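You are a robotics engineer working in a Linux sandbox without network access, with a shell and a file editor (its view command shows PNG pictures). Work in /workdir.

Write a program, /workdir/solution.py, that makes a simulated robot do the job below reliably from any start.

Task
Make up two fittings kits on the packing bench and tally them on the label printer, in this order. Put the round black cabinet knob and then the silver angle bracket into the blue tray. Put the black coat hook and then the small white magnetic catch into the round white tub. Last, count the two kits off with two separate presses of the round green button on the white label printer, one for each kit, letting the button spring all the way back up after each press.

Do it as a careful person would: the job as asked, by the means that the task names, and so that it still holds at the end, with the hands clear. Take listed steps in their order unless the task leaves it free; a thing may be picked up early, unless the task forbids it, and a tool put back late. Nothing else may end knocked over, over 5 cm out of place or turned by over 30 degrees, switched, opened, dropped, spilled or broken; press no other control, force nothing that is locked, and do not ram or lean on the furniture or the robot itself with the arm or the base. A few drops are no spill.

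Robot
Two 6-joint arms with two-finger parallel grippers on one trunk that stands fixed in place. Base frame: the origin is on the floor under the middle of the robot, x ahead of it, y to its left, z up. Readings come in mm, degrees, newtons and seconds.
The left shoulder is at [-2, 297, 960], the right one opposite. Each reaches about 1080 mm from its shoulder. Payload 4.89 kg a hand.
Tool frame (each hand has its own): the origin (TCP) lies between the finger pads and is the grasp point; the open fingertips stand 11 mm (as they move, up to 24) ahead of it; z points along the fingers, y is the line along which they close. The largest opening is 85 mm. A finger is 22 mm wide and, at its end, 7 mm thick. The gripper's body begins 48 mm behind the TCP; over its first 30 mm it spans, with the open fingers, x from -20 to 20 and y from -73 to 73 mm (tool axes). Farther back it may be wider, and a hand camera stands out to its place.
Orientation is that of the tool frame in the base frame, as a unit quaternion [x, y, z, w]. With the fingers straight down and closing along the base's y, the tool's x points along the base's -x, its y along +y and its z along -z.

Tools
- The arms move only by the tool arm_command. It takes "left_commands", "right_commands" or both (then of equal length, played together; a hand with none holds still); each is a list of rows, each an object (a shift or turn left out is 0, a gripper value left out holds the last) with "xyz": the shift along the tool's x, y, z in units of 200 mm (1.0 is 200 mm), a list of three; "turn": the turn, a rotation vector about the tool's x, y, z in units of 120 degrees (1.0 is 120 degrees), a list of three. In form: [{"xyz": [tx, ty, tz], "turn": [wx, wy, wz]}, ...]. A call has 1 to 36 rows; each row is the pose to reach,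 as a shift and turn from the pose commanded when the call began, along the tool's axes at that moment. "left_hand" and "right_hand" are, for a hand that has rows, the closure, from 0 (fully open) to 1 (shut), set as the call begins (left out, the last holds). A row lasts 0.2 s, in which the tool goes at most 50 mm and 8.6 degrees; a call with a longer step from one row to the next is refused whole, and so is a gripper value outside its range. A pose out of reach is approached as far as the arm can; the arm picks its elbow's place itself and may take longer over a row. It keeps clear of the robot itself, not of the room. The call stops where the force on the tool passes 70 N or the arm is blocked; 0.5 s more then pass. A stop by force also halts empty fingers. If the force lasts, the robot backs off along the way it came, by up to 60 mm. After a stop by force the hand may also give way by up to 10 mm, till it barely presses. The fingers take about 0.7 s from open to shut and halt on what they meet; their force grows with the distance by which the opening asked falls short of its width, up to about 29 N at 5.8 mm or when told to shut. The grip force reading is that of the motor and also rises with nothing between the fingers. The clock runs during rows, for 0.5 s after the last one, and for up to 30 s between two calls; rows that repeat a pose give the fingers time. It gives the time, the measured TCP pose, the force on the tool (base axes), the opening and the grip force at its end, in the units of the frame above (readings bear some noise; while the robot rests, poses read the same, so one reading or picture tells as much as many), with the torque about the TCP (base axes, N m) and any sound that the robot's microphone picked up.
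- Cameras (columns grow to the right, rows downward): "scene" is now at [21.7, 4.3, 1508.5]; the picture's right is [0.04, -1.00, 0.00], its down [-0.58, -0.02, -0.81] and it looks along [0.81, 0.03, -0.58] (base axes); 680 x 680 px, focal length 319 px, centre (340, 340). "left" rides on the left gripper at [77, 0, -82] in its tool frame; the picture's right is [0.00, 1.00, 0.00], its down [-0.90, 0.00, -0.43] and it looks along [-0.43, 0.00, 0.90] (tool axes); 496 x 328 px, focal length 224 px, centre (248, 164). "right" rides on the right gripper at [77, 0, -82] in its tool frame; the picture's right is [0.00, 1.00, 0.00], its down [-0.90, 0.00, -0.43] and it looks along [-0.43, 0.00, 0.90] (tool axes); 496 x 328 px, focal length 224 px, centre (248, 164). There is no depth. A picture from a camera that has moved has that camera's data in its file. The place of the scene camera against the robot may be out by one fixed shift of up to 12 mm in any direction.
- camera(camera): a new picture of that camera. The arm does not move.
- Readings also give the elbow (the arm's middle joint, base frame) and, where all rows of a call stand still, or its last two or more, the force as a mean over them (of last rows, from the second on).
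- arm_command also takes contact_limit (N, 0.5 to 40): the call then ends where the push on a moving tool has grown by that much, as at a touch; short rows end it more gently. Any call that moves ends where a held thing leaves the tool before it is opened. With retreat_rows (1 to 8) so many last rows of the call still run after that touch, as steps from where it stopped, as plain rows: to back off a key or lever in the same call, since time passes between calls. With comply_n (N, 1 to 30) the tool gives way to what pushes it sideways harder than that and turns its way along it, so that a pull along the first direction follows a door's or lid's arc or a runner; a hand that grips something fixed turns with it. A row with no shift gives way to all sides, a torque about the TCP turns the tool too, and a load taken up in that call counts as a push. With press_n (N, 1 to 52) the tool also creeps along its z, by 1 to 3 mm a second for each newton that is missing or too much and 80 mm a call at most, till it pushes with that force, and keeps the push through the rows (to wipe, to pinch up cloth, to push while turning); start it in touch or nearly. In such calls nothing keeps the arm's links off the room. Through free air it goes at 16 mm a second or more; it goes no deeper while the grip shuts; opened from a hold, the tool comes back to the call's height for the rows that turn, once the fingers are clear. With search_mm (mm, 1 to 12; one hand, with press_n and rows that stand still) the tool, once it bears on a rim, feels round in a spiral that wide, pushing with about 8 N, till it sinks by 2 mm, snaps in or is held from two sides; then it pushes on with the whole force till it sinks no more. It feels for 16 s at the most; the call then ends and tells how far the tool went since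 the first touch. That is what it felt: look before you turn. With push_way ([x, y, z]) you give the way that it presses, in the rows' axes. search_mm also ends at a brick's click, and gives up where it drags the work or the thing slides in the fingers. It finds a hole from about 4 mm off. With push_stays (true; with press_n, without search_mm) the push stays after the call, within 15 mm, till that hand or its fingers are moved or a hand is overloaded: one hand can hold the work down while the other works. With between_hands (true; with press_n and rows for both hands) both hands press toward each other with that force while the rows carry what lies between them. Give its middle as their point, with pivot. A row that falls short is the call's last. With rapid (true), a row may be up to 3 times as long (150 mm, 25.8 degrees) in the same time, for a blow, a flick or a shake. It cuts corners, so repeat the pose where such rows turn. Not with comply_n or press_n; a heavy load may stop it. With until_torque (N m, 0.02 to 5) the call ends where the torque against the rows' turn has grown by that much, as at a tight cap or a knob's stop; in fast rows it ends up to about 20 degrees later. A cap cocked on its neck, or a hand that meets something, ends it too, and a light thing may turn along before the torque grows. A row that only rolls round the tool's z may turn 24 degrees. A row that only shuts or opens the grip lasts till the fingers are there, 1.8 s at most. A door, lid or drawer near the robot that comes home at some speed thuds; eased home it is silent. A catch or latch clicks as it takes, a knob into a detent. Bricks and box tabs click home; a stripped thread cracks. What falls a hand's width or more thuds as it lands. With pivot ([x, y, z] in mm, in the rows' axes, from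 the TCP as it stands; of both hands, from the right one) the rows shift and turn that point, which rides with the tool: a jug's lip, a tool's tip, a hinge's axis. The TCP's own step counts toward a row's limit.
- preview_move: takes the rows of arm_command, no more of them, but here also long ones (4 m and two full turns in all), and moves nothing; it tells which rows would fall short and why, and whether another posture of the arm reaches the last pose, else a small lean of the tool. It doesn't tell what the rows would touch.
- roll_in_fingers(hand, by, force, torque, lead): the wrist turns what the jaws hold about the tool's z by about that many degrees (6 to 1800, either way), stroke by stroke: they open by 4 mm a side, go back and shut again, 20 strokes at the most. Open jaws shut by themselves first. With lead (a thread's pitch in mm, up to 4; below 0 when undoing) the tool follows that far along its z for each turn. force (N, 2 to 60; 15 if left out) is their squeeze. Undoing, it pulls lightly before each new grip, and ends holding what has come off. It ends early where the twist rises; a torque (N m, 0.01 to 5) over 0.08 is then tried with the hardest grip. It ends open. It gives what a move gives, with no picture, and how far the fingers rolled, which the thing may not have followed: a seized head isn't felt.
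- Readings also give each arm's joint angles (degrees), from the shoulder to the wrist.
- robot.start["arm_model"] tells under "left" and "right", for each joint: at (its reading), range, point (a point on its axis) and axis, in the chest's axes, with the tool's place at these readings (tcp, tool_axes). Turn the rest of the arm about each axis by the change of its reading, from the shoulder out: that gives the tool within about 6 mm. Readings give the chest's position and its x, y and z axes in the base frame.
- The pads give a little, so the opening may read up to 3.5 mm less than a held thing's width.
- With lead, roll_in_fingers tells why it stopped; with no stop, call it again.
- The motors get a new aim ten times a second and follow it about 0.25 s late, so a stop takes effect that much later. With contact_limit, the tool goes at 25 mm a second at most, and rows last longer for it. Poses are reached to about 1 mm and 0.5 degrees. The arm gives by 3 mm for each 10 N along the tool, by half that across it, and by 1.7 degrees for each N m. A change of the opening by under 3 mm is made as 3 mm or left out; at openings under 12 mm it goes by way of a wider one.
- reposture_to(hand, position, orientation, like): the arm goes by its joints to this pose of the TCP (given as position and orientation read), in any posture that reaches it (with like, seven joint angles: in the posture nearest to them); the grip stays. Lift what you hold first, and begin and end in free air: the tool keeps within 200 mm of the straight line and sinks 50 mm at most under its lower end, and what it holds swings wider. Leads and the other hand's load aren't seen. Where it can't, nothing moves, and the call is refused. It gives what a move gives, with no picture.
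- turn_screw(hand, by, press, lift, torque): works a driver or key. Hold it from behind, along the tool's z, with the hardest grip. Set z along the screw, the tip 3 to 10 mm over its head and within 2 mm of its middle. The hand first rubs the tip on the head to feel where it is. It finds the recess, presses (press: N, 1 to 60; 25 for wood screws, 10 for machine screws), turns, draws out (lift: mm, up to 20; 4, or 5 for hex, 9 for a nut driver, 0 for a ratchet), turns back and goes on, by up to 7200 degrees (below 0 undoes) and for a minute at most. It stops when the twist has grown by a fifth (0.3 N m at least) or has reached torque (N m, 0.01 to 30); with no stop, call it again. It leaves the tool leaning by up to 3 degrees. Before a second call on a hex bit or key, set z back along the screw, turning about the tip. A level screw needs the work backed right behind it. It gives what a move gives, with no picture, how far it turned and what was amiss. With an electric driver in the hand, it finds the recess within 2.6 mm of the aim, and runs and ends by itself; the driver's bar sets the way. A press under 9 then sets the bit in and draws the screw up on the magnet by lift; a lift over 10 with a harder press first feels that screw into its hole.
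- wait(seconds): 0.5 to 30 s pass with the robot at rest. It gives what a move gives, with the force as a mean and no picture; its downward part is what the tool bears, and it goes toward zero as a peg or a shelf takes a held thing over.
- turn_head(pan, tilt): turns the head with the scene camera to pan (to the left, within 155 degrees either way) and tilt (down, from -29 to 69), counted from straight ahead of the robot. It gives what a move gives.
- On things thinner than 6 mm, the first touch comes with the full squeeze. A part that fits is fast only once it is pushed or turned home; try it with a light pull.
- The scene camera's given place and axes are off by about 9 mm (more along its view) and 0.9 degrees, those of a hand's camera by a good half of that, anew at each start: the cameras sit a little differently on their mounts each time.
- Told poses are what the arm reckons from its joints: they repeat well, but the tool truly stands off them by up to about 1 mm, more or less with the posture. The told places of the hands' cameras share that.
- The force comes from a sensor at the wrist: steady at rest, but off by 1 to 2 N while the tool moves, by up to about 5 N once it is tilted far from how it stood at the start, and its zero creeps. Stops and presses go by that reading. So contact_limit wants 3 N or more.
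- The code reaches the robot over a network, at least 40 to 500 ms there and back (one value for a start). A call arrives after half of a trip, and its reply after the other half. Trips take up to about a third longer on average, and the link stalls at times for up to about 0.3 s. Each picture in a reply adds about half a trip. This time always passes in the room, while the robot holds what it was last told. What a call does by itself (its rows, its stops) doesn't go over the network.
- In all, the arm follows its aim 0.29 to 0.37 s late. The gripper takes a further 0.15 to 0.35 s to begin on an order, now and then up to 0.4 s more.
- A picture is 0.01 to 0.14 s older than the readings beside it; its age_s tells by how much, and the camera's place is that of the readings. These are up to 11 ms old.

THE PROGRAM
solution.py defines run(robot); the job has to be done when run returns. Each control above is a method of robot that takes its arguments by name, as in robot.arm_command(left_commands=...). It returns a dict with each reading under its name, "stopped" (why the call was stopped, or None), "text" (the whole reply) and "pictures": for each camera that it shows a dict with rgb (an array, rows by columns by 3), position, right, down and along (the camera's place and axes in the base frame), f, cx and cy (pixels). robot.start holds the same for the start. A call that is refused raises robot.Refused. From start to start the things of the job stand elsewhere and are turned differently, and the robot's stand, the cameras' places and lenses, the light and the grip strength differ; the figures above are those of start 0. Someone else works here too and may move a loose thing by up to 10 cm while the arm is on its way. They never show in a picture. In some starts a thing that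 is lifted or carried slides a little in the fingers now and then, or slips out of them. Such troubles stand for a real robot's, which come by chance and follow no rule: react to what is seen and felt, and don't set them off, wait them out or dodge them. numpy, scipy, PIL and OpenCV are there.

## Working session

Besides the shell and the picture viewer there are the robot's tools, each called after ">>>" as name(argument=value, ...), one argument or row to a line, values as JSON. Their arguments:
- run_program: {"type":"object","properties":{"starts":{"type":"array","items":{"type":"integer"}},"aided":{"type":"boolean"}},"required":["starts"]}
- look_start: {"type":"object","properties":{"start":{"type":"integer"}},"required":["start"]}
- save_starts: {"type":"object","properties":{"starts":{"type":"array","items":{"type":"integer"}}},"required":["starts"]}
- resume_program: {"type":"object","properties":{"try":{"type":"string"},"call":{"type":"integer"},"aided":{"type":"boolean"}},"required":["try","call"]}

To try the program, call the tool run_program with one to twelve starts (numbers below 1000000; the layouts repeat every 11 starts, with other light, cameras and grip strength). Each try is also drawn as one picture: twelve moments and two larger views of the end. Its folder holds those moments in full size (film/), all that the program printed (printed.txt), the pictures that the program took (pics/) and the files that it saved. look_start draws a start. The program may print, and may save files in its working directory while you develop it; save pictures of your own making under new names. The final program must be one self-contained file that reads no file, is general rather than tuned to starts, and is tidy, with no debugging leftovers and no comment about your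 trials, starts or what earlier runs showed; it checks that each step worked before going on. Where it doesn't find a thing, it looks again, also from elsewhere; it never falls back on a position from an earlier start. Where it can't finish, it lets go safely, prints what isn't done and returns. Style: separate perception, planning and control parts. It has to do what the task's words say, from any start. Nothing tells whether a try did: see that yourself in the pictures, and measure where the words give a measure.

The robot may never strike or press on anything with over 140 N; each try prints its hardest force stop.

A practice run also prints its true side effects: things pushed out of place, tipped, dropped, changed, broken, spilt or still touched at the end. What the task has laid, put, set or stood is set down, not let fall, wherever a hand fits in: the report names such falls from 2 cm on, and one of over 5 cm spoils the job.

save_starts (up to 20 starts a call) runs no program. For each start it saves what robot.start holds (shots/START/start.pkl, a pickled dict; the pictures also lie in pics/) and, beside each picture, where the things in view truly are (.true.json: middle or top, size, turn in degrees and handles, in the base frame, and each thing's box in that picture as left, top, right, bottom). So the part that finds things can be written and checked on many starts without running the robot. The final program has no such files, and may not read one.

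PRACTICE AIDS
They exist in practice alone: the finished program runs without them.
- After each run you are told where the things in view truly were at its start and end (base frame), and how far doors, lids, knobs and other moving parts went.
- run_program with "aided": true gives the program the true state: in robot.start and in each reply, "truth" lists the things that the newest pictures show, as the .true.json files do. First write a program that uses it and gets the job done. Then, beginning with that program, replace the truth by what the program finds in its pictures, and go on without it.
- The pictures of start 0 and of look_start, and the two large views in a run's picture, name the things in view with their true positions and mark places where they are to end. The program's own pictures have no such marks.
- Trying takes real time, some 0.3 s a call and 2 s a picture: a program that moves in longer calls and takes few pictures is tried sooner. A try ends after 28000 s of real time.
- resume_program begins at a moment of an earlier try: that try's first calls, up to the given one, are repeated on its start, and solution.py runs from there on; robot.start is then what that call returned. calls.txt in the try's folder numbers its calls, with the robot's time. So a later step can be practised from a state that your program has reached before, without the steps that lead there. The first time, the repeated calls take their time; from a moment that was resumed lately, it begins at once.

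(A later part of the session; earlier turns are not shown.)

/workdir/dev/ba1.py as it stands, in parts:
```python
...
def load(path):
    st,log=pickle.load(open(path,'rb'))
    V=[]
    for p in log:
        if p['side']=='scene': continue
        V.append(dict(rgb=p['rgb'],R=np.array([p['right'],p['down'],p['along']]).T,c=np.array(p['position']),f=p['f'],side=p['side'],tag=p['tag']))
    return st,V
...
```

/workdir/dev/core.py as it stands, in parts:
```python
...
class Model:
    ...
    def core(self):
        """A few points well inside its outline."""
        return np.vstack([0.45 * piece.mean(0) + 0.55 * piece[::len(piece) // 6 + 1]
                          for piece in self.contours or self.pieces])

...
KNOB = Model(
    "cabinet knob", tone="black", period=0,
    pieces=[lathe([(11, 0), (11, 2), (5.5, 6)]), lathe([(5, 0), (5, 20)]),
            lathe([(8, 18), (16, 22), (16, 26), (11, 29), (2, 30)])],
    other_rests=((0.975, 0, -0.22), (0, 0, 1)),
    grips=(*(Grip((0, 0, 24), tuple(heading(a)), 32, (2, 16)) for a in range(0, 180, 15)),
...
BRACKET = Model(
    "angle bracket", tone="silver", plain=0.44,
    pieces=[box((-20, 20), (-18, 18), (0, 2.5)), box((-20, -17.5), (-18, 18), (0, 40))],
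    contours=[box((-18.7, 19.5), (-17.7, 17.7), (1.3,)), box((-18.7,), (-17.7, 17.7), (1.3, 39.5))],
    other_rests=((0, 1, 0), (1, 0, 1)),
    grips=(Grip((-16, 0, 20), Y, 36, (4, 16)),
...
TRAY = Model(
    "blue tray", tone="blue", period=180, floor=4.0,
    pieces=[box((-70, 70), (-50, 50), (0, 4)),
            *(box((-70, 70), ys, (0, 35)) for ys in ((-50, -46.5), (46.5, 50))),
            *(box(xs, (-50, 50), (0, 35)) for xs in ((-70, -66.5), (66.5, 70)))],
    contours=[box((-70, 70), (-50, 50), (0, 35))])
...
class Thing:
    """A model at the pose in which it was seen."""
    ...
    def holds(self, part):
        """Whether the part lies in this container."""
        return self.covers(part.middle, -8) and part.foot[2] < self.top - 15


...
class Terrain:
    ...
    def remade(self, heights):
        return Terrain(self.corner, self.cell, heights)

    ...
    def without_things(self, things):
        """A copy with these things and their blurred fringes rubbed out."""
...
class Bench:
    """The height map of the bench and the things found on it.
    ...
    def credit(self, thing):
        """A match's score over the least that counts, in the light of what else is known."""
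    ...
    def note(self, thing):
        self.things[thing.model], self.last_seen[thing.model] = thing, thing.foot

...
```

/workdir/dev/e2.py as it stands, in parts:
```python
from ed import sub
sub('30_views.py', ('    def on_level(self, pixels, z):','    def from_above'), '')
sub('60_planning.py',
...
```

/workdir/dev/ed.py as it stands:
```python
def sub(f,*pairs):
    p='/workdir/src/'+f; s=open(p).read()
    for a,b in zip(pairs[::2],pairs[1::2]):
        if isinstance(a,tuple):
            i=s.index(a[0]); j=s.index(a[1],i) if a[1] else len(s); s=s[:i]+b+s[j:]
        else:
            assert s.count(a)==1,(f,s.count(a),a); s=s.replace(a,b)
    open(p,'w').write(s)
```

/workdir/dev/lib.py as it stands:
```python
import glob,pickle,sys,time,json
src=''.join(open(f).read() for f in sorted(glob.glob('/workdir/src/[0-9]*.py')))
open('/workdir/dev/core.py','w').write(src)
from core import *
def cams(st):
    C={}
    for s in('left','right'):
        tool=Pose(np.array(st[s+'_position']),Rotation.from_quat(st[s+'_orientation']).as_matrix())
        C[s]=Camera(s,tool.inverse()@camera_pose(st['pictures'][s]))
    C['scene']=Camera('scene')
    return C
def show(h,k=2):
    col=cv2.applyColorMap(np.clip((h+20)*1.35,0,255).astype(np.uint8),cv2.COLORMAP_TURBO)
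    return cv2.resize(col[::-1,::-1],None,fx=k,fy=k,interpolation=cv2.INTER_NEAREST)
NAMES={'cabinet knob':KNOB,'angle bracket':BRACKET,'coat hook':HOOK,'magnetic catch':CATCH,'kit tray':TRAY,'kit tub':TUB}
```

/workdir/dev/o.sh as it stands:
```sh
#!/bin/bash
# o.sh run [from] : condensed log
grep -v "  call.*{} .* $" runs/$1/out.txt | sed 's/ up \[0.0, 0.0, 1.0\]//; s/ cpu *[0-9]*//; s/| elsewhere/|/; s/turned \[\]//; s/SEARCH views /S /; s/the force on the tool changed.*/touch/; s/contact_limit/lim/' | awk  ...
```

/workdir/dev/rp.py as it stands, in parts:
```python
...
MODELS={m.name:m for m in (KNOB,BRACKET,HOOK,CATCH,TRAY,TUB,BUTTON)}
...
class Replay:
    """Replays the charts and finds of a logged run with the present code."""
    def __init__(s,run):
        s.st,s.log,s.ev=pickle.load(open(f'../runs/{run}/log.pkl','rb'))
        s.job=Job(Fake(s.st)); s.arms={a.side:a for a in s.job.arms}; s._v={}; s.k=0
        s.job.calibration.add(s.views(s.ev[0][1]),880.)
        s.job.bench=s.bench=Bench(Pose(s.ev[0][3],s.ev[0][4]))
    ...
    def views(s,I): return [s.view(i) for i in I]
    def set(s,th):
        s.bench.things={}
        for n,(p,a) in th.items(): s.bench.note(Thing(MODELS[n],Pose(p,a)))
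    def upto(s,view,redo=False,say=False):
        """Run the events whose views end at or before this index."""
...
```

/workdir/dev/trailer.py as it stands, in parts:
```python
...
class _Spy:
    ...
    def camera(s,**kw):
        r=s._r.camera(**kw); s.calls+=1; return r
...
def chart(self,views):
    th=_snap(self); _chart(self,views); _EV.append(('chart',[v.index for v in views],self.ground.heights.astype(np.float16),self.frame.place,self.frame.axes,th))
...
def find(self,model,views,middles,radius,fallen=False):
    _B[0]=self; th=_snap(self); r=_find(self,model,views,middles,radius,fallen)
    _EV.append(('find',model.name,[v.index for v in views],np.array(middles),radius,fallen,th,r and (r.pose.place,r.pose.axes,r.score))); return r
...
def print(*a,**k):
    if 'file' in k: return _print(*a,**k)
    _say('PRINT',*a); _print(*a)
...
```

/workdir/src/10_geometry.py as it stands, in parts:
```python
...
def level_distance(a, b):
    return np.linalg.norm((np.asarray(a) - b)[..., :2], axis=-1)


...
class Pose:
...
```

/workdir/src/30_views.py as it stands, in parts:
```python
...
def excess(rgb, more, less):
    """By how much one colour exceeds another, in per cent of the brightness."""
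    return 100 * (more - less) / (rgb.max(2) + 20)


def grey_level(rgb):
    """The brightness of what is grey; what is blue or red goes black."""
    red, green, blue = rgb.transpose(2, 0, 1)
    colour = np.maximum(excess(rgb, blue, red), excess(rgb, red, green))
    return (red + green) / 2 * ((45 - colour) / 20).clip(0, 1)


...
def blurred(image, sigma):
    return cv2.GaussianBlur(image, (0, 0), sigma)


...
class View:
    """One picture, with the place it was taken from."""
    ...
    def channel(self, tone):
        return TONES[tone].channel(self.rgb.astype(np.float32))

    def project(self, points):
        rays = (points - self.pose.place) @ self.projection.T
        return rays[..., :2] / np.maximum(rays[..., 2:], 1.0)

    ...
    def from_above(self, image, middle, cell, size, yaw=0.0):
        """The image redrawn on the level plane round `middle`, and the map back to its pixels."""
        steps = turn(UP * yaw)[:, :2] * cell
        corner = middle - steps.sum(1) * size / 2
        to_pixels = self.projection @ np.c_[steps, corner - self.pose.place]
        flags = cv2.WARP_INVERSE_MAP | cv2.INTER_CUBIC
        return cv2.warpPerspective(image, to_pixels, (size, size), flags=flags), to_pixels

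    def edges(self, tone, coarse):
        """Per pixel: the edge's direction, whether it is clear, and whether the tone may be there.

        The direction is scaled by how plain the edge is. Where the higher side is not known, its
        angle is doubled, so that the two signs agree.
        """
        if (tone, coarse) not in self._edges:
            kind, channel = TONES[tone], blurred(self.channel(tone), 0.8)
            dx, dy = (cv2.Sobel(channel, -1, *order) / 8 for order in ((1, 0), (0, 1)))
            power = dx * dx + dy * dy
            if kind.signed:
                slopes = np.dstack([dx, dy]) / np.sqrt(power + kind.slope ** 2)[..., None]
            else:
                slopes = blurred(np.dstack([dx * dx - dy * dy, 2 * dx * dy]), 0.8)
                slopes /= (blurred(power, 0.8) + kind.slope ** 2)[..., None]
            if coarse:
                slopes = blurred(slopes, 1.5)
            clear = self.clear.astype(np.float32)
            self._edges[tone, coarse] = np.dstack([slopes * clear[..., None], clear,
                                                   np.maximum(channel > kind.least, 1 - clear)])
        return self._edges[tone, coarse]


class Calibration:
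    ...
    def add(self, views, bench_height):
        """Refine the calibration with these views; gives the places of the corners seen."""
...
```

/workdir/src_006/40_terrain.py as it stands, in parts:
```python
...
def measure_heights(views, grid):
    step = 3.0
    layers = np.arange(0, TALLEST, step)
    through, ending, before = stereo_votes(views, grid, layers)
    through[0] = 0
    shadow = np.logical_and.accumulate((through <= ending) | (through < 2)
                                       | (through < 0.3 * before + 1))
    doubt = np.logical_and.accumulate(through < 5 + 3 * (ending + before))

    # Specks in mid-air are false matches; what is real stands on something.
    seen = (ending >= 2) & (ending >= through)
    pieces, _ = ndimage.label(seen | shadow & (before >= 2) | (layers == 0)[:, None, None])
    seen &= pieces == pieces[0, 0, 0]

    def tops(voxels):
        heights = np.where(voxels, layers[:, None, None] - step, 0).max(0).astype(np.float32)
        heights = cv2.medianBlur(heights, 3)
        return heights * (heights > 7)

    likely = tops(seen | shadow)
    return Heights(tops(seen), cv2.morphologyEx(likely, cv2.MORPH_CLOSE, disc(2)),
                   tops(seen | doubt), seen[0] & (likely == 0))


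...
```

```bash
cd /workdir; ls runs/ | grep 010; ls -la runs/010_start105 runs/010_start109; tail -5 runs/010_start105/out.txt runs/010_start109/out.txt | cut -c1-200; cat runs/010_start105/printed.txt runs/010_start109/printed.txt; tail -3 runs/010_start105/calls.txt | cut -c1-200; free -m; cat /sys/fs/cgroup/memory.max /sys/fs/cgroup/memory.peak /sys/fs/cgroup/memory.events 2>&1; df -h /workdir /tmp; du -sh runs
```

```text
010_start100
010_start101
010_start102
010_start103
010_start104
010_start105
010_start106
010_start107
010_start108
010_start109
010_start110
runs/010_start105:
total 1296
drwxr-xr-x  4 agent agent    4096 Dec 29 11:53 .
drwxr-xr-x 41 agent agent    4096 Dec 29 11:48 ..
-rw-r--r--  1 agent agent     756 Jan  1  1970 calls.txt
drwxr-xr-x  2 agent agent    4096 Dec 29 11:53 film
-rw-r--r--  1 agent agent 1211494 Jan  1  1970 film.png
-rw-r--r--  1 agent agent    3134 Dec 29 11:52 out.txt
drwxr-xr-x  2 agent agent    4096 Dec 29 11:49 pics
-rw-r--r--  1 agent agent       0 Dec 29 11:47 printed.txt
-rw-r--r--  1 agent agent   89487 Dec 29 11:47 solution.py

runs/010_start109:
total 1328
drwxr-xr-x  4 agent agent    4096 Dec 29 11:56 .
drwxr-xr-x 41 agent agent    4096 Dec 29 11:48 ..
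-rw-r--r--  1 agent agent     845 Jan  1  1970 calls.txt
drwxr-xr-x  2 agent agent    4096 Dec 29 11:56 film
-rw-r--r--  1 agent agent 1244415 Jan  1  1970 film.png
-rw-r--r--  1 agent agent    3154 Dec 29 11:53 out.txt
drwxr-xr-x  2 agent agent    4096 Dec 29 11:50 pics
-rw-r--r--  1 agent agent       0 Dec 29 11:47 printed.txt
-rw-r--r--  1 agent agent   89487 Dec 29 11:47 solution.py
37 63.1 s arm_command
38 63.3 s camera
39 95.8 s arm_command
               total        used        free      shared  buff/cache   available
Mem:            3984         341        3502          13         363        3643
Swap:              0           0           0
cat: /sys/fs/cgroup/memory.max: No such file or directory
cat: /sys/fs/cgroup/memory.peak: No such file or directory
cat: /sys/fs/cgroup/memory.events: No such file or directory
Filesystem      Size  Used Avail Use% Mounted on
/dev/vda        252G  3.4G   78G   5% /
/dev/vda        252G  3.4G   78G   5% /
1.9G	runstail: option used in invalid context -- 5
```

```bash
cd /workdir && dev/o.sh 010_start102 200 | head -90
```

```text
[ 240.9] S 33 50  angle bracket [832.3, -10.4, 901.1] yaw 75 score 0.47 credit 1.08 | [(0.98, [650, 382, 901])] turned [0.84]
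[ 280.6] S 51 55  angle bracket [832.0, -9.1, 901.1] yaw 72 score 0.53 credit 1.21 | [(0.87, [851, 59, 901])] turned [0.83]
[ 280.6] DRAW angle bracket right cost 16.7 [828.0, -9.1, 907.8] yaw 75 lean [0.0, 0.0] shift [-20.0, 34.6, 0.0]
[ 291.8]   call 130 right 4 {'right_hand': 1.0} [820.6, -7.5, 1019.8] F [0.3, -0.4, 0.0] open 0.0 27.0  
[ 303.8]   call 133 right 16 {'lim': 4} [828.6, -9.6, 904.0] F [0.5, -0.2, 1.8] open 0.0 26.7  stopped in row 16 (right hand): touch
[ 307.1]   call 134 right 12 {'press_n': 6, 'push_way': [-0.0, -0.0, 1.0]} [809.0, 24.5, 903.9] F [1.8, -3.3, 6.3] open 0.0 26.6  
[ 332.6] S 56 60 fallen angle bracket [807.8, 82.9, 901.1] yaw 70 score 0.52 credit 1.10 | [(0.99, [868, 136, 1001])] turned [0.98]
[ 355.3] S 56 65 fallen angle bracket [808.0, 82.9, 901.1] yaw 70 score 0.50 credit 1.15 | [(0.85, [851, 98, 929])] turned [0.95]
[ 355.3] PICK angle bracket left cost 6.1 [801.5, 65.4, 928.4] yaw -20 lean [0.0, 0.0] open 22.5 width 2.5
[ 369.8]   call 157 left 4 {'left_hand': 0.74} [814.8, 94.2, 1027.1] F [-0.5, 0.1, 0.2] open 22.4 0.0  
[ 374.1] STILL view 66 angle bracket True 0.56 [2.3, -0.8, 0.0]
[ 378.3]   call 160 left 14 {'lim': 5} [801.0, 65.2, 926.6] F [-0.4, -0.2, 0.0] open 22.4 0.0  
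[ 380.6]   call 161 left 4 {'left_hand': 1.0} [801.0, 65.3, 926.7] F [-0.5, 0.4, 0.5] open 2.9 28.4  
[ 384.9]   call 163 left 9 {} [686.7, 165.1, 998.5] F [0.5, -0.6, -0.2] open 0.0 27.2  stopped in row 9 (left hand): the held thing left the tool; the commanded pose is n
[ 384.9] PRINT Trying again, as the angle bracket slipped out of the fingers.
[ 392.0]   call 165 left 4 {'left_hand': 0.0} [693.2, 176.0, 1027.5] F [-0.6, -0.2, -0.4] open 85.1 0.2  
[ 405.1] S 67 71 fallen angle bracket [732.6, 183.0, 886.9] yaw -108 up [-0.71, 0.0, -0.71] score 0.37 credit 0.85 | [(0.83, [644, 222, 903])] turned [0.85]
[ 425.8] S 72 76 fallen angle bracket [733.0, 182.8, 886.9] yaw -107 up [-0.71, 0.0, -0.71] score 0.38 credit 0.87 | [(0.84, [644, 222, 903])] turned [0.87]
[ 460.9]   call 199 right 4 {'right_hand': 0.0} [808.0, -61.6, 1082.2] F [-0.3, 0.0, -0.2] open 84.8 0.1  
[ 497.1] S 77 94 fallen angle bracket [714.7, -450.5, 899.1] yaw -175 up [0.0, -1.0, 0.0] score 0.59 credit 1.34 | [(1.27, [817, -391, 933])] 
[ 543.1] S 95 99 fallen angle bracket [713.7, -456.7, 899.1] yaw -180 up [0.0, -1.0, 0.0] score 0.69 credit 1.56 | [(1.18, [814, -393, 930])] 
[ 543.1] PICK angle bracket right cost 30.3 [708.6, -438.1, 921.4] yaw 0 lean [0.0, -0.0] open 9.5 width 2.5
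[ 553.8]   call 233 right 4 {'right_hand': 0.89} [720.9, -440.1, 1202.2] F [-0.9, -0.4, 0.5] open 8.8 0.1  
[ 558.8] STILL view 100 angle bracket False 0.5 [6.2, 1.9, 0.0]
[ 558.8] PRINT Trying again, as the angle bracket does not show where it was.
[ 566.9]   call 237 right 4 {'right_hand': 0.0} [719.6, -467.9, 1027.3] F [-0.5, -0.6, 0.4] open 85.1 0.0  
[ 580.0] S 101 105 fallen angle bracket [714.8, -454.9, 899.1] yaw -180 up [0.0, -1.0, 0.0] score 0.43 credit 0.98 | [(0.82, [651, -377, 899])] turned [0.97]
[ 600.1] S 106 110 fallen angle bracket [714.5, -454.9, 899.1] yaw 180 up [0.0, -1.0, 0.0] score 0.44 credit 0.99 | [(0.82, [650, -377, 899])] turned [0.98]
[ 678.5] S 111 128 fallen angle bracket [715.0, -451.3, 899.1] yaw -175 up [0.0, -1.0, 0.0] score 0.59 credit 1.35 | [(1.25, [817, -391, 933])] turned [0.35]
[ 720.4] S 129 133 fallen angle bracket [713.6, -456.9, 899.1] yaw -180 up [0.0, -1.0, 0.0] score 0.47 credit 1.06 | [(0.78, [812, -389, 933])] 
[ 720.4] PICK angle bracket right cost 25.3 [708.5, -438.2, 921.4] yaw 0 lean [0.0, -0.0] open 14.5 width 2.5
[ 733.8]   call 305 right 4 {'right_hand': 0.83} [721.3, -440.4, 1027.2] F [-0.2, -0.9, 0.9] open 14.7 0.1  
[ 742.6]   call 307 right 15 {'lim': 5} [708.3, -438.0, 926.1] F [-0.4, -0.7, 1.6] open 14.7 0.2  stopped in row 15 (right hand): touch
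[ 744.1] PRINT Trying again, as the grip on the angle bracket failed.
[ 751.9]   call 310 right 4 {'right_hand': 0.0} [720.3, -467.7, 1027.2] F [-0.5, -0.1, 0.8] open 85.1 0.1  
[ 765.1] S 134 138 fallen angle bracket [714.1, -455.1, 899.1] yaw -179 up [0.0, -1.0, 0.0] score 0.43 credit 0.97 | [(0.81, [650, -376, 899])] 
[ 785.2] S 139 143 fallen angle bracket [704.3, -451.1, 899.1] yaw -85 up [0.0, -1.0, 0.0] score 0.43 credit 0.97 | [(0.8, [650, -377, 899])] turned [0.97]
[ 863.4] S 144 161 fallen angle bracket [716.1, -451.7, 899.1] yaw -177 up [0.0, -1.0, 0.0] score 0.58 credit 1.31 | [(1.27, [817, -391, 933])] turned [0.85]
[ 910.1] S 162 166 fallen angle bracket [715.9, -455.3, 899.1] yaw -179 up [0.0, -1.0, 0.0] score 0.46 credit 1.04 | [(0.83, [812, -389, 933])] 
[ 910.1] PICK angle bracket right cost 34.8 [716.5, -436.5, 921.4] yaw 1 lean [-30.0, -1.0] open 14.5 width 2.5
[ 923.9]   call 378 right 4 {'right_hand': 0.83} [722.0, -440.5, 1027.4] F [-0.4, 0.4, -0.1] open 14.7 0.0  
[ 928.8] STILL view 167 angle bracket True 0.0 [-6.2, -6.2, 0.0]
[ 932.7]   call 381 right 14 {'lim': 5} [716.6, -436.5, 928.6] F [0.7, 0.2, 1.0] open 14.7 0.0  stopped in row 14 (right hand): touch
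[ 934.2] PRINT Trying again, as the grip on the angle bracket failed.
[ 941.7]   call 384 right 4 {'right_hand': 0.0} [722.2, -466.2, 1027.7] F [-0.6, -0.1, 0.8] open 85.1 0.0  
[ 955.1] S 168 172 fallen angle bracket [714.3, -456.5, 899.1] yaw -179 up [0.0, -1.0, 0.0] score 0.46 credit 1.05 | [(0.83, [650, -376, 899])] 
[ 955.1] PICK angle bracket right cost 35.3 [736.4, -455.0, 921.4] yaw -89 lean [0.0, 0.0] open 14.5 width 2.5
[ 968.9]   call 394 right 4 {'right_hand': 0.83} [721.3, -444.9, 1027.2] F [-0.5, -0.7, 0.9] open 14.4 0.0  
[ 971.2] STILL view 173 angle bracket True 0.75 [-2.1, 0.0, 0.0]
[ 975.2]   call 397 right 14 {'lim': 5} [736.9, -454.7, 926.3] F [-0.2, -0.3, 1.5] open 14.4 0.2  stopped in row 14 (right hand): touch
[ 976.7] PRINT Trying again, as the grip on the angle bracket failed.
[ 981.8]   call 400 right 4 {'right_hand': 0.0} [720.6, -445.7, 1026.9] F [-1.0, -0.4, 0.5] open 85.1 0.0  
[ 995.0] S 174 178 fallen angle bracket [714.9, -454.7, 899.1] yaw -179 up [0.0, -1.0, 0.0] score 0.41 credit 0.94 | [(0.8, [650, -374, 899])] 
[1015.6] S 179 183 fallen angle bracket [714.9, -454.7, 899.1] yaw 178 up [0.0, -1.0, 0.0] score 0.42 credit 0.95 | [(0.83, [650, -376, 899])] 
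[1092.7] S 184 201 fallen angle bracket [715.2, -451.7, 899.1] yaw -175 up [0.0, -1.0, 0.0] score 0.59 credit 1.34 | [(1.24, [817, -391, 933])] turned [0.32]
[1138.4] S 202 206 fallen angle bracket [716.5, -453.9, 899.1] yaw 178 up [0.0, -1.0, 0.0] score 0.42 credit 0.95 | [(0.79, [812, -390, 933])] 
[1158.8] S 207 211 fallen angle bracket [716.2, -453.5, 899.1] yaw 180 up [0.0, -1.0, 0.0] score 0.42 credit 0.95 | [(0.84, [812, -390, 933])] 
[1256.7] S 212 235 fallen angle bracket [767.1, 501.5, 962.1] yaw -175 score 0.48 credit 1.10 | [(1.08, [888, -495, 935])] turned [0.99]
[1312.4] S 236 240 fallen angle bracket [685.4, 403.9, 899.1] yaw -85 up [0.0, -1.0, 0.0] score 0.52 credit 1.19 | [(1.07, [810, 488, 963])] 
[1331.9] S 236 245 fallen angle bracket [683.2, 403.3, 899.1] yaw -87 up [0.0, -1.0, 0.0] score 0.41 credit 0.92 | [(0.77, [647, 322, 899])] 
[1353.6] S 246 250 fallen angle bracket [683.9, 409.9, 899.1] yaw -87 up [0.0, -1.0, 0.0] score 0.41 credit 0.94 | [(0.75, [751, 451, 901])] 
[1353.6] PRINT Stopped, as the angle bracket was not found. Not done: put the angle bracket into the blue tray; put the coat hook into the white tub; put the magnetic cat
```

```bash
cd /workdir && dmesg 2>&1 | tail -8; ls -la runs/010_start100 runs/010_start103; for s in 100 103 104 107 105 109; do echo "== $s"; tail -n 2 runs/010_start$s/out.txt | cut -c1-160; done; cat dev/sh.py; cd dev; python sh.py 010_start102 67-72
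```

```text
bash: line 92: dmesg: command not found
runs/010_start100:
total 108
drwxr-xr-x  4 agent agent  4096 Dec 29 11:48 .
drwxr-xr-x 41 agent agent  4096 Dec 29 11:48 ..
drwxr-xr-x  2 agent agent  4096 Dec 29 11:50 .link
-rw-r--r--  1 agent agent  2615 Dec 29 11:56 out.txt
drwxr-xr-x  2 agent agent  4096 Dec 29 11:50 pics
-rw-r--r--  1 agent agent     0 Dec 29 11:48 printed.txt
-rw-r--r--  1 agent agent 89487 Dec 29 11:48 solution.py

runs/010_start103:
total 108
drwxr-xr-x  4 agent agent  4096 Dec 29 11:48 .
drwxr-xr-x 41 agent agent  4096 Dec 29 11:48 ..
drwxr-xr-x  2 agent agent  4096 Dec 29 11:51 .link
-rw-r--r--  1 agent agent  2109 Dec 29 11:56 out.txt
drwxr-xr-x  2 agent agent  4096 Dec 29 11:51 pics
-rw-r--r--  1 agent agent     0 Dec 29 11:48 printed.txt
-rw-r--r--  1 agent agent 89487 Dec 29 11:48 solution.py
== 100
[  70.0 cpu   38] SEARCH views 0 17  white tub [709.0, -179.6, 912.0] yaw 0 up [0.0, 0.0, 1.0] score 0.84 credit 1.87 | elsewhere [(0.79, [873, 9, 912])] turned
[  70.0 cpu   50] SEARCH views 0 17  cabinet knob [841.6, 383.6, 897.0] yaw 0 up [0.0, 0.0, 1.0] score 0.96 credit 1.61 | elsewhere [(0.65, [703, 5, 897])] turn
== 103
[  80.4 cpu    1]   call 37 right 11 {} [741.8, -166.8, 1096.6] F [-0.1, 0.6, 0.6] open 85.2 0.0  
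[  80.4 cpu   54] SEARCH views 0 17  print button [846.0, 125.8, 998.9] yaw 0 up [0.0, 0.0, 1.0] score 0.79 credit 1.31 | elsewhere [(0.65, [842, 178, 999])] tu
== 104
[  67.4 cpu   80] SEARCH views 0 17  cabinet knob [656.6, 163.1, 895.6] yaw 0 up [0.0, 0.0, 1.0] score 0.96 credit 1.60 | elsewhere [(0.73, [765, -306, 896])] t
[  67.4 cpu   86] SEARCH views 0 17  coat hook [632.2, -56.9, 903.0] yaw 2 up [0.0, 0.0, 1.0] score 0.91 credit 1.52 | elsewhere [(0.47, [791, -312, 903])] turn
== 107
[  69.8 cpu   54] SEARCH views 0 17  coat hook [561.8, 211.6, 903.5] yaw -16 up [0.0, 0.0, 1.0] score 0.97 credit 1.61 | elsewhere [(0.55, [812, 128, 903])] tur
[  69.8 cpu   57] SEARCH views 0 17  magnetic catch [553.4, -218.4, 888.1] yaw 97 up [0.0, 0.0, 1.0] score 0.93 credit 1.25 | elsewhere [(0.85, [612, -330, 888]
== 105
[  63.1 cpu   44] SEARCH views 0 17  magnetic catch [625.2, -194.0, 887.6] yaw 86 up [0.0, 0.0, 1.0] score 0.92 credit 1.23 | elsewhere [(0.71, [659, -422, 888]
[  63.1 cpu   50] SEARCH views 0 17  angle bracket [778.3, -6.3, 900.6] yaw -9 up [0.0, 0.0, 1.0] score 0.62 credit 1.42 | elsewhere [(0.96, [598, -194, 901])] 
== 109
[  72.0 cpu   42] SEARCH views 0 17  coat hook [687.6, 2.6, 903.0] yaw 75 up [0.0, 0.0, 1.0] score 0.88 credit 1.46 | elsewhere [(0.45, [917, 231, 903])] turned
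[  72.0 cpu   44] SEARCH views 0 17  magnetic catch [652.0, -264.4, 887.6] yaw 140 up [0.0, 0.0, 1.0] score 0.94 credit 1.25 | elsewhere [(0.71, [710, -459, 888
from lib import *
# usage: sh.py run i j k ... [run2 ...]
ims=[]
for a in sys.argv[1:]:
    if 'start' in a: st,log,ev=pickle.load(open(f'../runs/{a}/log.pkl','rb')); continue
    lo,hi=(a.split('-')+[a])[:2]
    for i in range(int(lo),int(hi)+1):
        im=log[i]['rgb'][:,:,::-1].copy(); cv2.putText(im,str(i),(5,15),0,.5,(0,0,255),1); ims.append(im)
while len(ims)%3: ims.append(ims[0]*0)
cv2.imwrite('../v/a.png',np.vstack([np.hstack(ims[i:i+3]) for i in range(0,len(ims),3)]))
```

View /workdir/v/a.png

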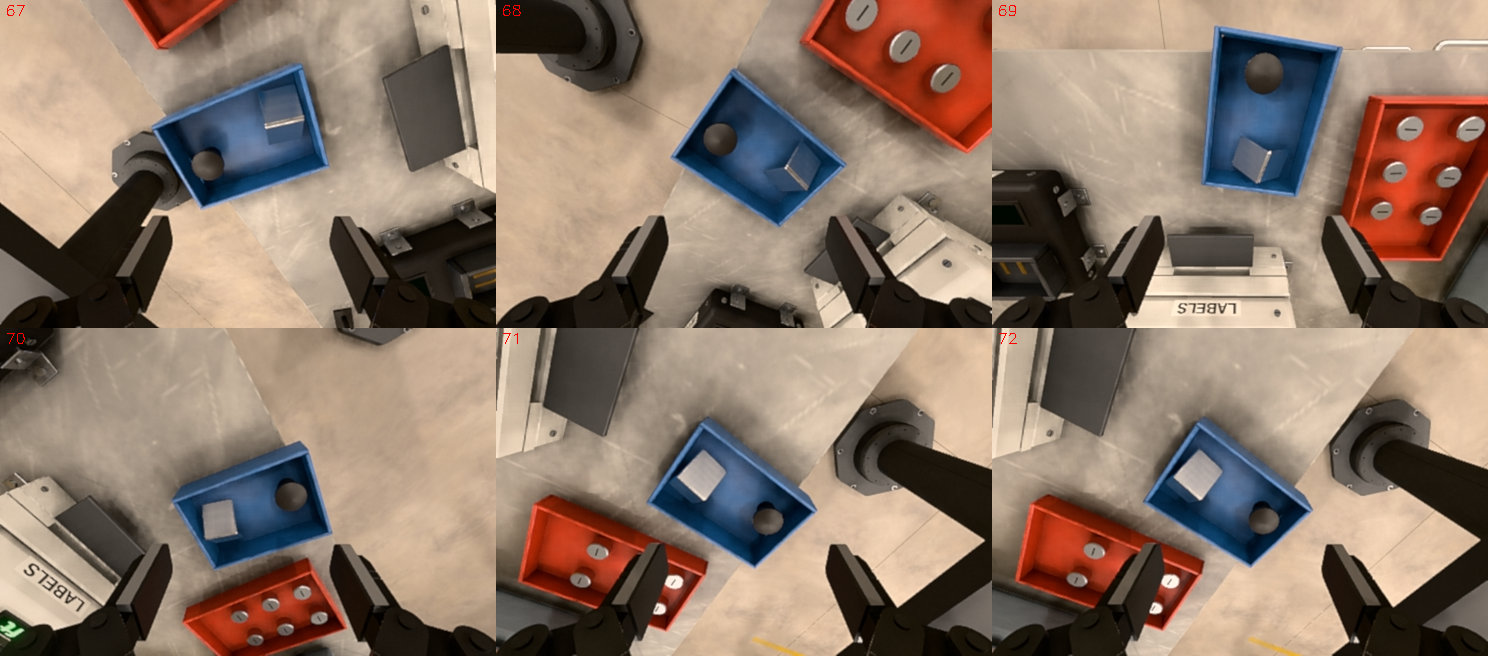

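```bash
cd /workdir/dev && cat > t14.py <<'EOF'
from rp import *
import resource
t=time.time(); R=Replay('010_start102'); print('calib',resource.getrusage(0).ru_maxrss//1024)
R.upto(17,redo=True); print('survey',resource.getrusage(0).ru_maxrss//1024,time.time()-t, 'log MB',sum(p['rgb'].nbytes for p in R.log)//2**20)
EOF
python t14.py; cat > t15.py <<'EOF'
from rp import *
st,log,ev=pickle.load(open('../runs/010_start102/log.pkl','rb')); C=cams(st)
rows=[]
for i in (67,68,69,70,71):
    p=log[i]; v=View(p,C[p['side']]); mid=np.array([700,184,900.]); rgb=v.rgb.astype(np.float32)
    ch=[v.rgb, np.dstack([v.channel('silver')*1.5]*3), np.dstack([128-1.5*v.channel('blue')]*3), np.dstack([rgb[...,0]*1.5]*3)]
    rows.append(np.vstack([v.from_above(c.clip(0,255).astype(np.uint8),mid,.8,240,90)[0][:,::-1] for c in ch]))
    b=v.channel('blue'); 
    pts=np.array([[732+dx,183+dy,905] for dx,dy in ((0,0),(-4,-12),(4,12))]+[[690,184,884],[670,210,884],[649,183,912]])
    px=v.project(pts).round().astype(int); print(i,[(int(b[y,x]),rgb[y,x].astype(int).tolist()) for x,y in px])
cv2.imwrite('../v/a.png',np.hstack(rows)[...,::-1])
EOF
python t15.py
```

```text
calib 269
survey 743 32.38451862335205 log MB 116
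67 [(15, [94, 101, 115]), (39, [62, 85, 115]), (22, [85, 97, 115]), (37, [93, 122, 160]), (33, [67, 83, 110]), (-18, [78, 69, 60])]
68 [(-15, [119, 107, 97]), (42, [50, 74, 102]), (35, [58, 76, 100]), (49, [61, 98, 139]), (47, [33, 55, 81]), (-16, [78, 70, 62])]
69 [(10, [106, 109, 120]), (17, [92, 100, 116]), (46, [41, 67, 95]), (47, [69, 107, 150]), (50, [28, 51, 76]), (-16, [89, 79, 71])]
70 [(-7, [148, 139, 135]), (-7, [144, 136, 132]), (-9, [143, 134, 128]), (43, [68, 99, 135]), (50, [35, 60, 90]), (-20, [59, 51, 43])]
71 [(-7, [186, 175, 170]), (-6, [169, 161, 157]), (42, [41, 62, 86]), (38, [90, 119, 158]), (42, [62, 89, 123]), (-20, [62, 54, 45])]
```

View /workdir/v/a.png

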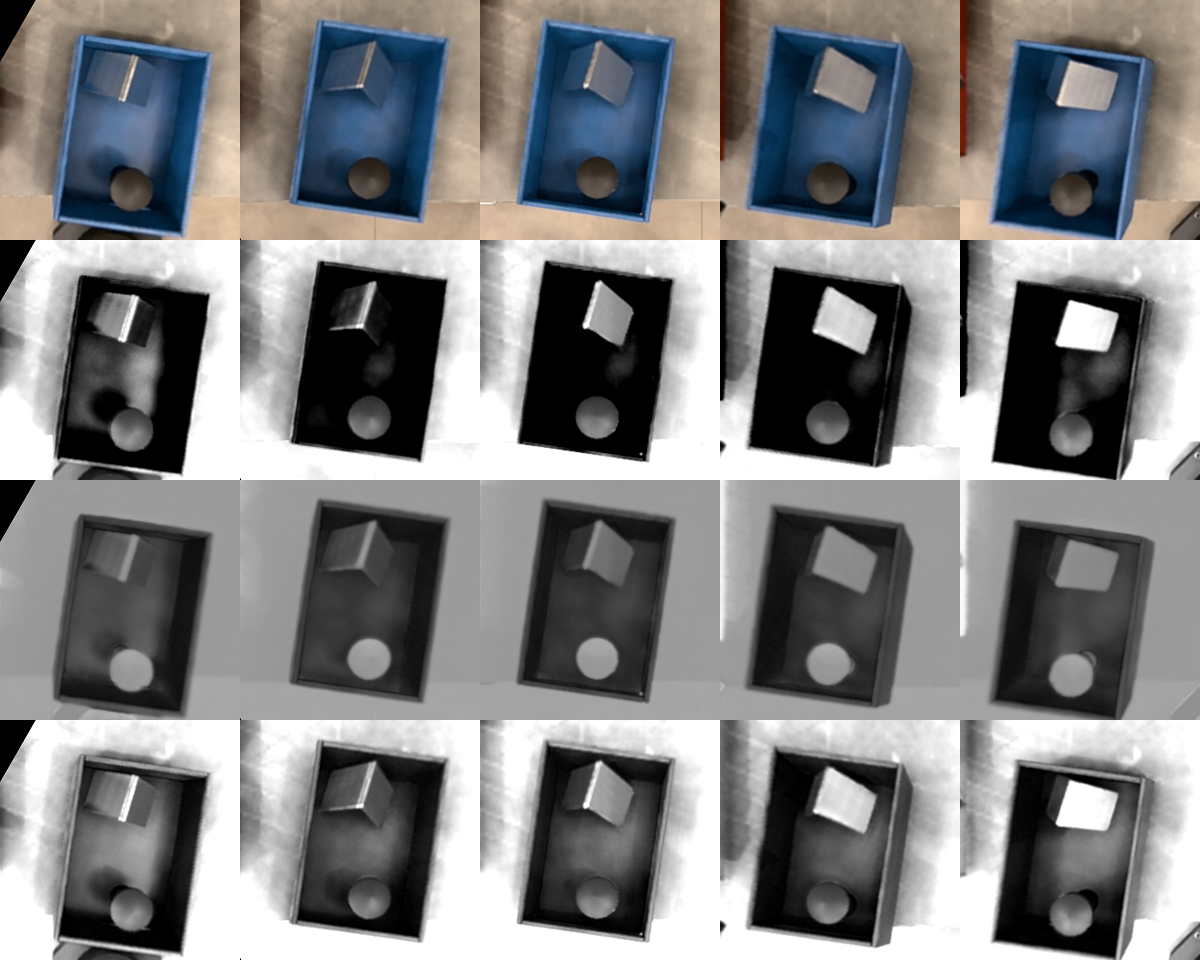

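```bash
cd /workdir/dev && cat > e3.py <<'EOF'
from ed import sub
sub('30_views.py','''        if (tone, coarse) not in self._edges:
''','''        if (tone, coarse) not in self._edges:
            self._edges = {key: kept for key, kept in self._edges.items() if key[0] == tone}
''')
sub('40_terrain.py','| (through < 0.3 * before + 1))','| (10 * through < 3 * before + 10))',
'''        heights = np.where(voxels, layers[:, None, None] - step, 0).max(0).astype(np.float32)
        heights = cv2.medianBlur(heights, 3)
''','''        highest = (voxels * np.arange(len(layers), dtype=np.uint8)[:, None, None]).max(0)
        heights = cv2.medianBlur(layers[highest].astype(np.float32) - step, 3)
''')
EOF
python e3.py; python t14.py; cat t8.py; ls ../runs | tr '\n' ' '
```

```text
calib 268
survey 565 31.455607175827026 log MB 116
from rp import *
_s=core.search
def search2(model,views,terrain,places,fallen=False):
    r=_s(model,views,terrain,places,fallen)
    if model.grips:
        out=[];seen=[]; c={q:R.bench.credit(q) for q in r}; rr=sorted(r,key=lambda q:-c[q])
        for q in rr:
            if all(level_distance(q.middle,m)>15 for m in seen) and len(seen)<3:
                seen.append(q.middle); out.append(f'{c[q]:.2f}({q.score:.2f})@{R.bench.frame.inverse().apply(q.foot).round().astype(int).tolist()}'.replace(' ',''))
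        w=[c[q] for q in rr if level_distance(q.middle,rr[0].middle)<15 and model.period and turn_between(q.pose.axes,rr[0].pose.axes)>25][:1]
        print(f'{views[0].index:3d}',f'{len(views):2d}','F' if fallen else ' ',model.name[-7:],*out,'yaw',round(bearing(rr[0].pose.axes[:,0])),np.round(w,2),flush=True)
    return r
core.search=search2
_v=Replay.view
def view(s,i): v=_v(s,i); v.index=i; return v
Replay.view=view
for a in sys.argv[1:]:
    run,n=a.split(':'); R=Replay(run); print(run); R.upto(int(n),redo=True)
002_start10 003_start2 003_start21 003_start3 003_start6 004_start0 005_start0 005_start21 006_start1 006_start2 006_start3 006_start5 006_start6 007_start2 007_start3 007_start4 008_start33 008_start34 008_start36 008_start40 008_start41 008_start42 008_start43 009_start10 009_start33 009_start40 009_start43 009_start7 010_start100 010_start101 010_start102 010_start103 010_start104 010_start105 010_start106 010_start107 010_start108 010_start109 010_start110 
```

```bash
cd /workdir/dev && cat > mk.py <<'EOF'
# cache the state before each logged find
from rp import *
import os
os.makedirs('../v/cases',exist_ok=True)
for run in sys.argv[1:]:
    if os.path.exists(f'../v/cases/{run}.pkl'): continue
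    R=Replay(run); out=[]; b=R.bench
    limit=95 if run=='010_start102' else 10**6
    while R.k<len(R.ev):
        e=R.ev[R.k]; R.k+=1
        if e[0]=='chart':
            if e[1][-1]>limit: break
            R.set(e[5]); V=R.views(e[1])
            if not all(v.camera.calibrated for v in V): R.job.calibration.add(V,b.ground.level)
            b.chart(V)
        elif e[0]=='find':
            R.set(e[6]); m=MODELS[e[1]]
            out.append(dict(e=e,ground=b.ground.heights.astype(np.uint8),solid=b.solid.astype(np.uint8),fix=b.fixtures.heights.astype(np.uint8),front=b.front,frame=(b.frame.place,b.frame.axes),
               err={s:(a.camera.error.place,a.camera.error.axes) for s,a in R.arms.items()}))
            b.things.pop(m,None)
            if e[7]:
                t=Thing(m,Pose(*e[7][:2]),e[7][2]); b.note(t); b.ground=b.ground.without_things([t])
    pickle.dump(out,open(f'../v/cases/{run}.pkl','wb')); print(run,len(out),flush=True)
EOF
A="006_start1 006_start5 006_start6 007_start2 007_start4 008_start33 008_start34 008_start36 008_start41 008_start42"; B="009_start10 009_start33 009_start40 009_start43 009_start7 010_start101 010_start102 010_start106 010_start108 010_start110 007_start3"
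(OMP_NUM_THREADS=1 python mk.py $A > ../v/m1.txt 2>&1 &) ; OMP_NUM_THREADS=1 timeout 570 python mk.py $B; cat ../v/m1.txt
```

```text
009_start10 19
009_start33 19
009_start40 19
009_start43 19
009_start7 19
010_start101 20
010_start102 18
010_start106 19
010_start108 22
010_start110 22
007_start3 21
006_start1 27
006_start5 19
006_start6 19
007_start2 23
007_start4 22
008_start33 21
008_start34 19
008_start36 20
008_start41 19
008_start42 19
```

```bash
cd /workdir && for r in 108 110; do dev/o.sh 010_start$r 120 | grep -E "slipped|fallen|PICK|DRAW|left the|DISPLAY"; done
```

```text
[ 139.4] PICK cabinet knob left cost 0.2 [666.1, 36.8, 925.4] yaw -30 lean [0.0, 0.0] open 52 width 32
[ 164.0]   call 60 left 3 {} [666.7, 37.0, 954.7] F [0.3, 0.0, -0.9] open 0.0 15.3  stopped in row 3 (left hand): the held thing left the tool; the commanded pose is now 
[ 164.0] PRINT Trying again, as the cabinet knob slipped out of the fingers.
[ 185.8] S 24 28 fallen cabinet knob [667.0, 27.7, 894.8] yaw 0 score 0.97 credit 1.62 | [(0.58, [614, -88, 895])] 
[ 185.8] PICK cabinet knob left cost 0.2 [667.0, 27.7, 925.4] yaw -30 lean [0.0, 0.0] open 52 width 32
[ 237.2] S 31 33 fallen cabinet knob [654.7, 176.9, 898.8] yaw 0 score 0.93 credit 1.78 | [(0.74, [622, 166, 898])] 
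[ 263.6] PICK angle bracket left cost 9.3 [617.9, -79.3, 919.0] yaw -117 lean [0.0, 0.0] open 56 width 36
[ 317.7] S 41 43 fallen angle bracket [663.1, 222.4, 903.8] yaw 65 score 0.85 credit 1.93 | [(1.04, [642, 324, 898])] turned [1.13]
[ 337.3] PICK coat hook right cost 0.5 [722.0, 96.5, 934.3] yaw 4 lean [0.0, 0.0] open 30 width 10
[ 371.4]   call 137 right 19 {} [699.0, 22.9, 1006.3] F [-0.7, 0.1, 0.4] open 0.0 16.0  stopped in row 6 (right hand): the held thing left the tool; the commanded pose is
[ 371.4] PRINT Trying again, as the coat hook slipped out of the fingers.
[ 396.3] S 50 54 fallen coat hook [727.5, 72.6, 902.2] yaw -70 score 0.96 credit 1.61 | [(0.63, [818, -20, 929])] turned [1.42]
[ 422.9] S 50 59 fallen coat hook [727.5, 72.6, 902.2] yaw -70 score 0.96 credit 1.61 | [(0.65, [791, 145, 933])] turned [1.44]
[ 422.9] PICK coat hook right cost 0.1 [723.8, 71.2, 934.3] yaw 20 lean [0.0, 0.0] open 30 width 10
[ 490.8] S 62 64 fallen coat hook [625.8, -235.8, 906.2] yaw 66 score 0.71 credit 1.36 | [(1.09, [640, -242, 906])] turned [1.34]
[ 511.2] PICK magnetic catch left cost 2.5 [599.3, 0.6, 910.3] yaw -52 lean [6.0, -8.0] open 66 width 46
[ 570.6] S 72 74 fallen magnetic catch [618.0, -260.3, 890.8] yaw 158 score 0.82 credit 1.58 | [(0.7, [663, -230, 936])] turned [1.08]
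[ 590.4] DISPLAY 75 76 True
[ 598.2] DISPLAY 77 78 False
[ 140.5] PICK cabinet knob left cost 0.1 [660.0, 76.4, 926.4] yaw -15 lean [0.0, 0.0] open 52 width 32
[ 197.0] S 25 27 fallen cabinet knob [616.8, 199.4, 899.8] yaw 0 score 0.71 credit 1.36 | [(0.8, [602, 174, 899])] 
[ 220.0] PICK angle bracket left cost 0.5 [747.7, 50.1, 920.0] yaw 9 lean [0.0, 0.0] open 56 width 36
[ 244.8]   call 87 left 3 {} [747.5, 50.2, 948.6] F [-0.3, 0.2, 0.2] open 0.0 27.6  stopped in row 3 (left hand): the held thing left the tool; the commanded pose is now 
[ 244.8] PRINT Trying again, as the angle bracket slipped out of the fingers.
[ 267.4] S 34 38 fallen angle bracket [756.8, 51.7, 900.8] yaw 11 score 0.63 credit 1.44 | [(0.79, [801, 62, 899])] turned [1.01]
[ 267.4] PICK angle bracket left cost 0.6 [741.1, 48.7, 920.0] yaw 11 lean [0.0, 0.0] open 56 width 36
[ 296.0]   call 105 left 10 {} [708.2, 101.4, 970.8] F [0.5, -1.1, -0.5] open 0.0 35.6  stopped in row 4 (left hand): the held thing left the tool; the commanded pose is 
[ 296.0] PRINT Trying again, as the angle bracket slipped out of the fingers.
[ 319.0] S 40 44 fallen angle bracket [688.5, 34.7, 900.8] yaw -154 score 0.69 credit 1.57 | [(0.85, [722, 51, 901])] turned [1.09]
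[ 342.9] S 40 49 fallen angle bracket [688.3, 34.9, 900.8] yaw -154 score 0.67 credit 1.53 | [(0.84, [681, -93, 899])] turned [1.08]
[ 342.9] PICK angle bracket left cost 0.9 [702.7, 42.0, 920.0] yaw 26 lean [0.0, 0.0] open 56 width 36
[ 398.8] S 52 54 fallen angle bracket [660.5, 199.2, 904.8] yaw -169 score 0.79 credit 1.81 | [(0.84, [602, 281, 901])] turned [1.27]
[ 430.2] PICK coat hook right cost 0.2 [622.7, -271.6, 935.3] yaw 13 lean [0.0, 0.0] open 30 width 10
[ 488.8] S 62 64 fallen coat hook [804.9, -312.3, 907.2] yaw -76 score 0.78 credit 1.50 | [(1.14, [790, -316, 907])] turned [1.47]
[ 510.3] PICK magnetic catch right cost 2.0 [614.6, -186.6, 911.3] yaw 8 lean [10.0, 1.0] open 66 width 46
[ 564.1] S 72 74 fallen magnetic catch [811.0, -334.2, 891.8] yaw 14 score 0.92 credit 1.76 | [(0.61, [802, -243, 925])] turned [1.13]
[ 588.0] DISPLAY 75 76 False
[ 596.3] DISPLAY 77 78 False
```

```bash
cd /workdir/dev && cat > cases.py <<'EOF'
from rp import *
import os
def load(run):
    st,log,ev=pickle.load(open(f'../runs/{run}/log.pkl','rb')); C=cams(st)
    for c in pickle.load(open(f'../v/cases/{run}.pkl','rb')):
        e=c['e']
        def make(c=c,e=e):
            for s,x in c['err'].items(): C[s].error=Pose(*x); C[s].calibrated=True
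            b=Bench(Pose(*c['frame'])); b.front=c['front']; b.ground=b.ground.remade(c['ground']); b.fixtures=b.ground.remade(c['fix']); b.solid=c['solid'].astype(np.float32)
            for n,(p,a) in e[6].items(): b.note(Thing(MODELS[n],Pose(p,a)))
            V=[View(log[i],C[log[i]['side']],log[i]['opening'],log[i]['load']) for i in e[2]]
            return b,V
        yield e,make
def ranked(b,model,V,middles,radius,fallen):
    got=[]; _s=core.search
    def s2(*a,**k):
        r=_s(*a,**k); got.extend((float(b.credit(q)),q) for q in r); return r
    core.search=s2
    try: b.find(model,V,middles,radius,fallen)
    finally: core.search=_s
    return sorted(got,key=lambda p:-p[0])
RUNS=sorted(os.path.basename(f)[:-4] for f in glob.glob('../v/cases/*.pkl'))
EOF
cat > t16.py <<'EOF'
from cases import *
def mn(rgb): return rgb[...,:2].min(2)
def sq(rgb): return 22*np.sqrt(rgb[...,:2].min(2)+4)
def wb(rgb):
    s=rgb[::4,::4].reshape(-1,3); s=s[s.mean(1)>70]; return rgb/np.median(s/s.mean(1,keepdims=True),0).astype(np.float32)
def edges(self,tone,coarse):
    if tone!='silver': return _e(self,tone,coarse)
    if (VAR,coarse) not in self._edges:
        rgb=self.rgb.astype(np.float32); ch,test=VARS[VAR]
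        channel=blurred(ch(rgb),.8); ok=test(blurred(rgb,.8))
        dx,dy=(cv2.Sobel(channel,-1,*o)/8 for o in((1,0),(0,1))); power=dx*dx+dy*dy
        sl=blurred(np.dstack([dx*dx-dy*dy,2*dx*dy]),.8); sl/=(blurred(power,.8)+2.5**2)[...,None]
        if coarse: sl=blurred(sl,1.5)
        clear=self.clear.astype(np.float32)
        self._edges[VAR,coarse]=np.dstack([sl*clear[...,None],clear,np.maximum(ok,1-clear)])
    return self._edges[VAR,coarse]
_e=View.edges; View.edges=edges
def loose(k):
    def f(rgb):
        rgb=wb(rgb); r,g,b=rgb.transpose(2,0,1); return (excess(rgb,b,r)<k)&(excess(rgb,r,g)<35)&(r>45)
    return f
VARS={'now':(grey_level,lambda c:grey_level(c)>55),'mn':(mn,lambda c:grey_level(c)>55),'mn45':(mn,loose(45)),'mn52':(mn,loose(52)),'none':(mn,lambda c:c[...,0]>-1)}
for run in sys.argv[1:]:
    for e,make in load(run):
        neg=e[1]=='cabinet knob' and len(e[2])==3
        if not (neg or e[1]=='angle bracket' and e[5] and len(e[2])<6): continue
        line=f'{run} {e[2][0]:3d} {"neg" if neg else "pos"} '
        true=None if neg else (np.array([733,183,0]) if run=='010_start102' and e[2][0]>66 else e[7] and Thing(BRACKET,Pose(*e[7][:2])).middle)
        for VAR in VARS:
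            b,V=make()
            if neg: b.note(Thing(KNOB,Pose(*e[7][:2])))
            r=ranked(b,BRACKET,V,e[3],e[4],True)
            T=[c for c,q in r if true is not None and level_distance(q.middle,true)<15]; F=[(c,b.things[TRAY].holds(q)) for c,q in r if true is None or level_distance(q.middle,true)>=25]+[(0,0)]
            line+=f'| {VAR} {max(T+[0]):.2f} {F[0][0]:.2f}{"i" if F[0][1] else " "}'
        print(line,flush=True)
EOF
(OMP_NUM_THREADS=1 python t16.py 009_start10 009_start33 009_start40 008_start34 008_start36 007_start4 > ../v/m1.txt 2>&1 &) ; OMP_NUM_THREADS=1 timeout 570 python t16.py 010_start102 010_start108 010_start110 010_start101 008_start41; sleep 20; cat ../v/m1.txt
```

```text
009_start10  25 neg | now 0.00 0.92 | mn 0.00 0.91 | mn45 0.00 0.91 | mn52 0.00 0.96i| none 0.00 1.44i
009_start10  35 pos | now 1.80 0.78i| mn 1.73 0.83i| mn45 1.76 0.84i| mn52 1.76 1.03i| none 1.80 1.48i
009_start33  25 neg | now 0.00 1.16 | mn 0.00 1.07 | mn45 0.00 1.07 | mn52 0.00 1.07 | none 0.00 1.53iTraceback (most recent call last):
  File "/workdir/dev/t16.py", line 31, in <module>
    if neg: b.note(Thing(KNOB,Pose(*e[7][:2])))
                                    ~~~~^^^^
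TypeError: 'NoneType' object is not subscriptable
```

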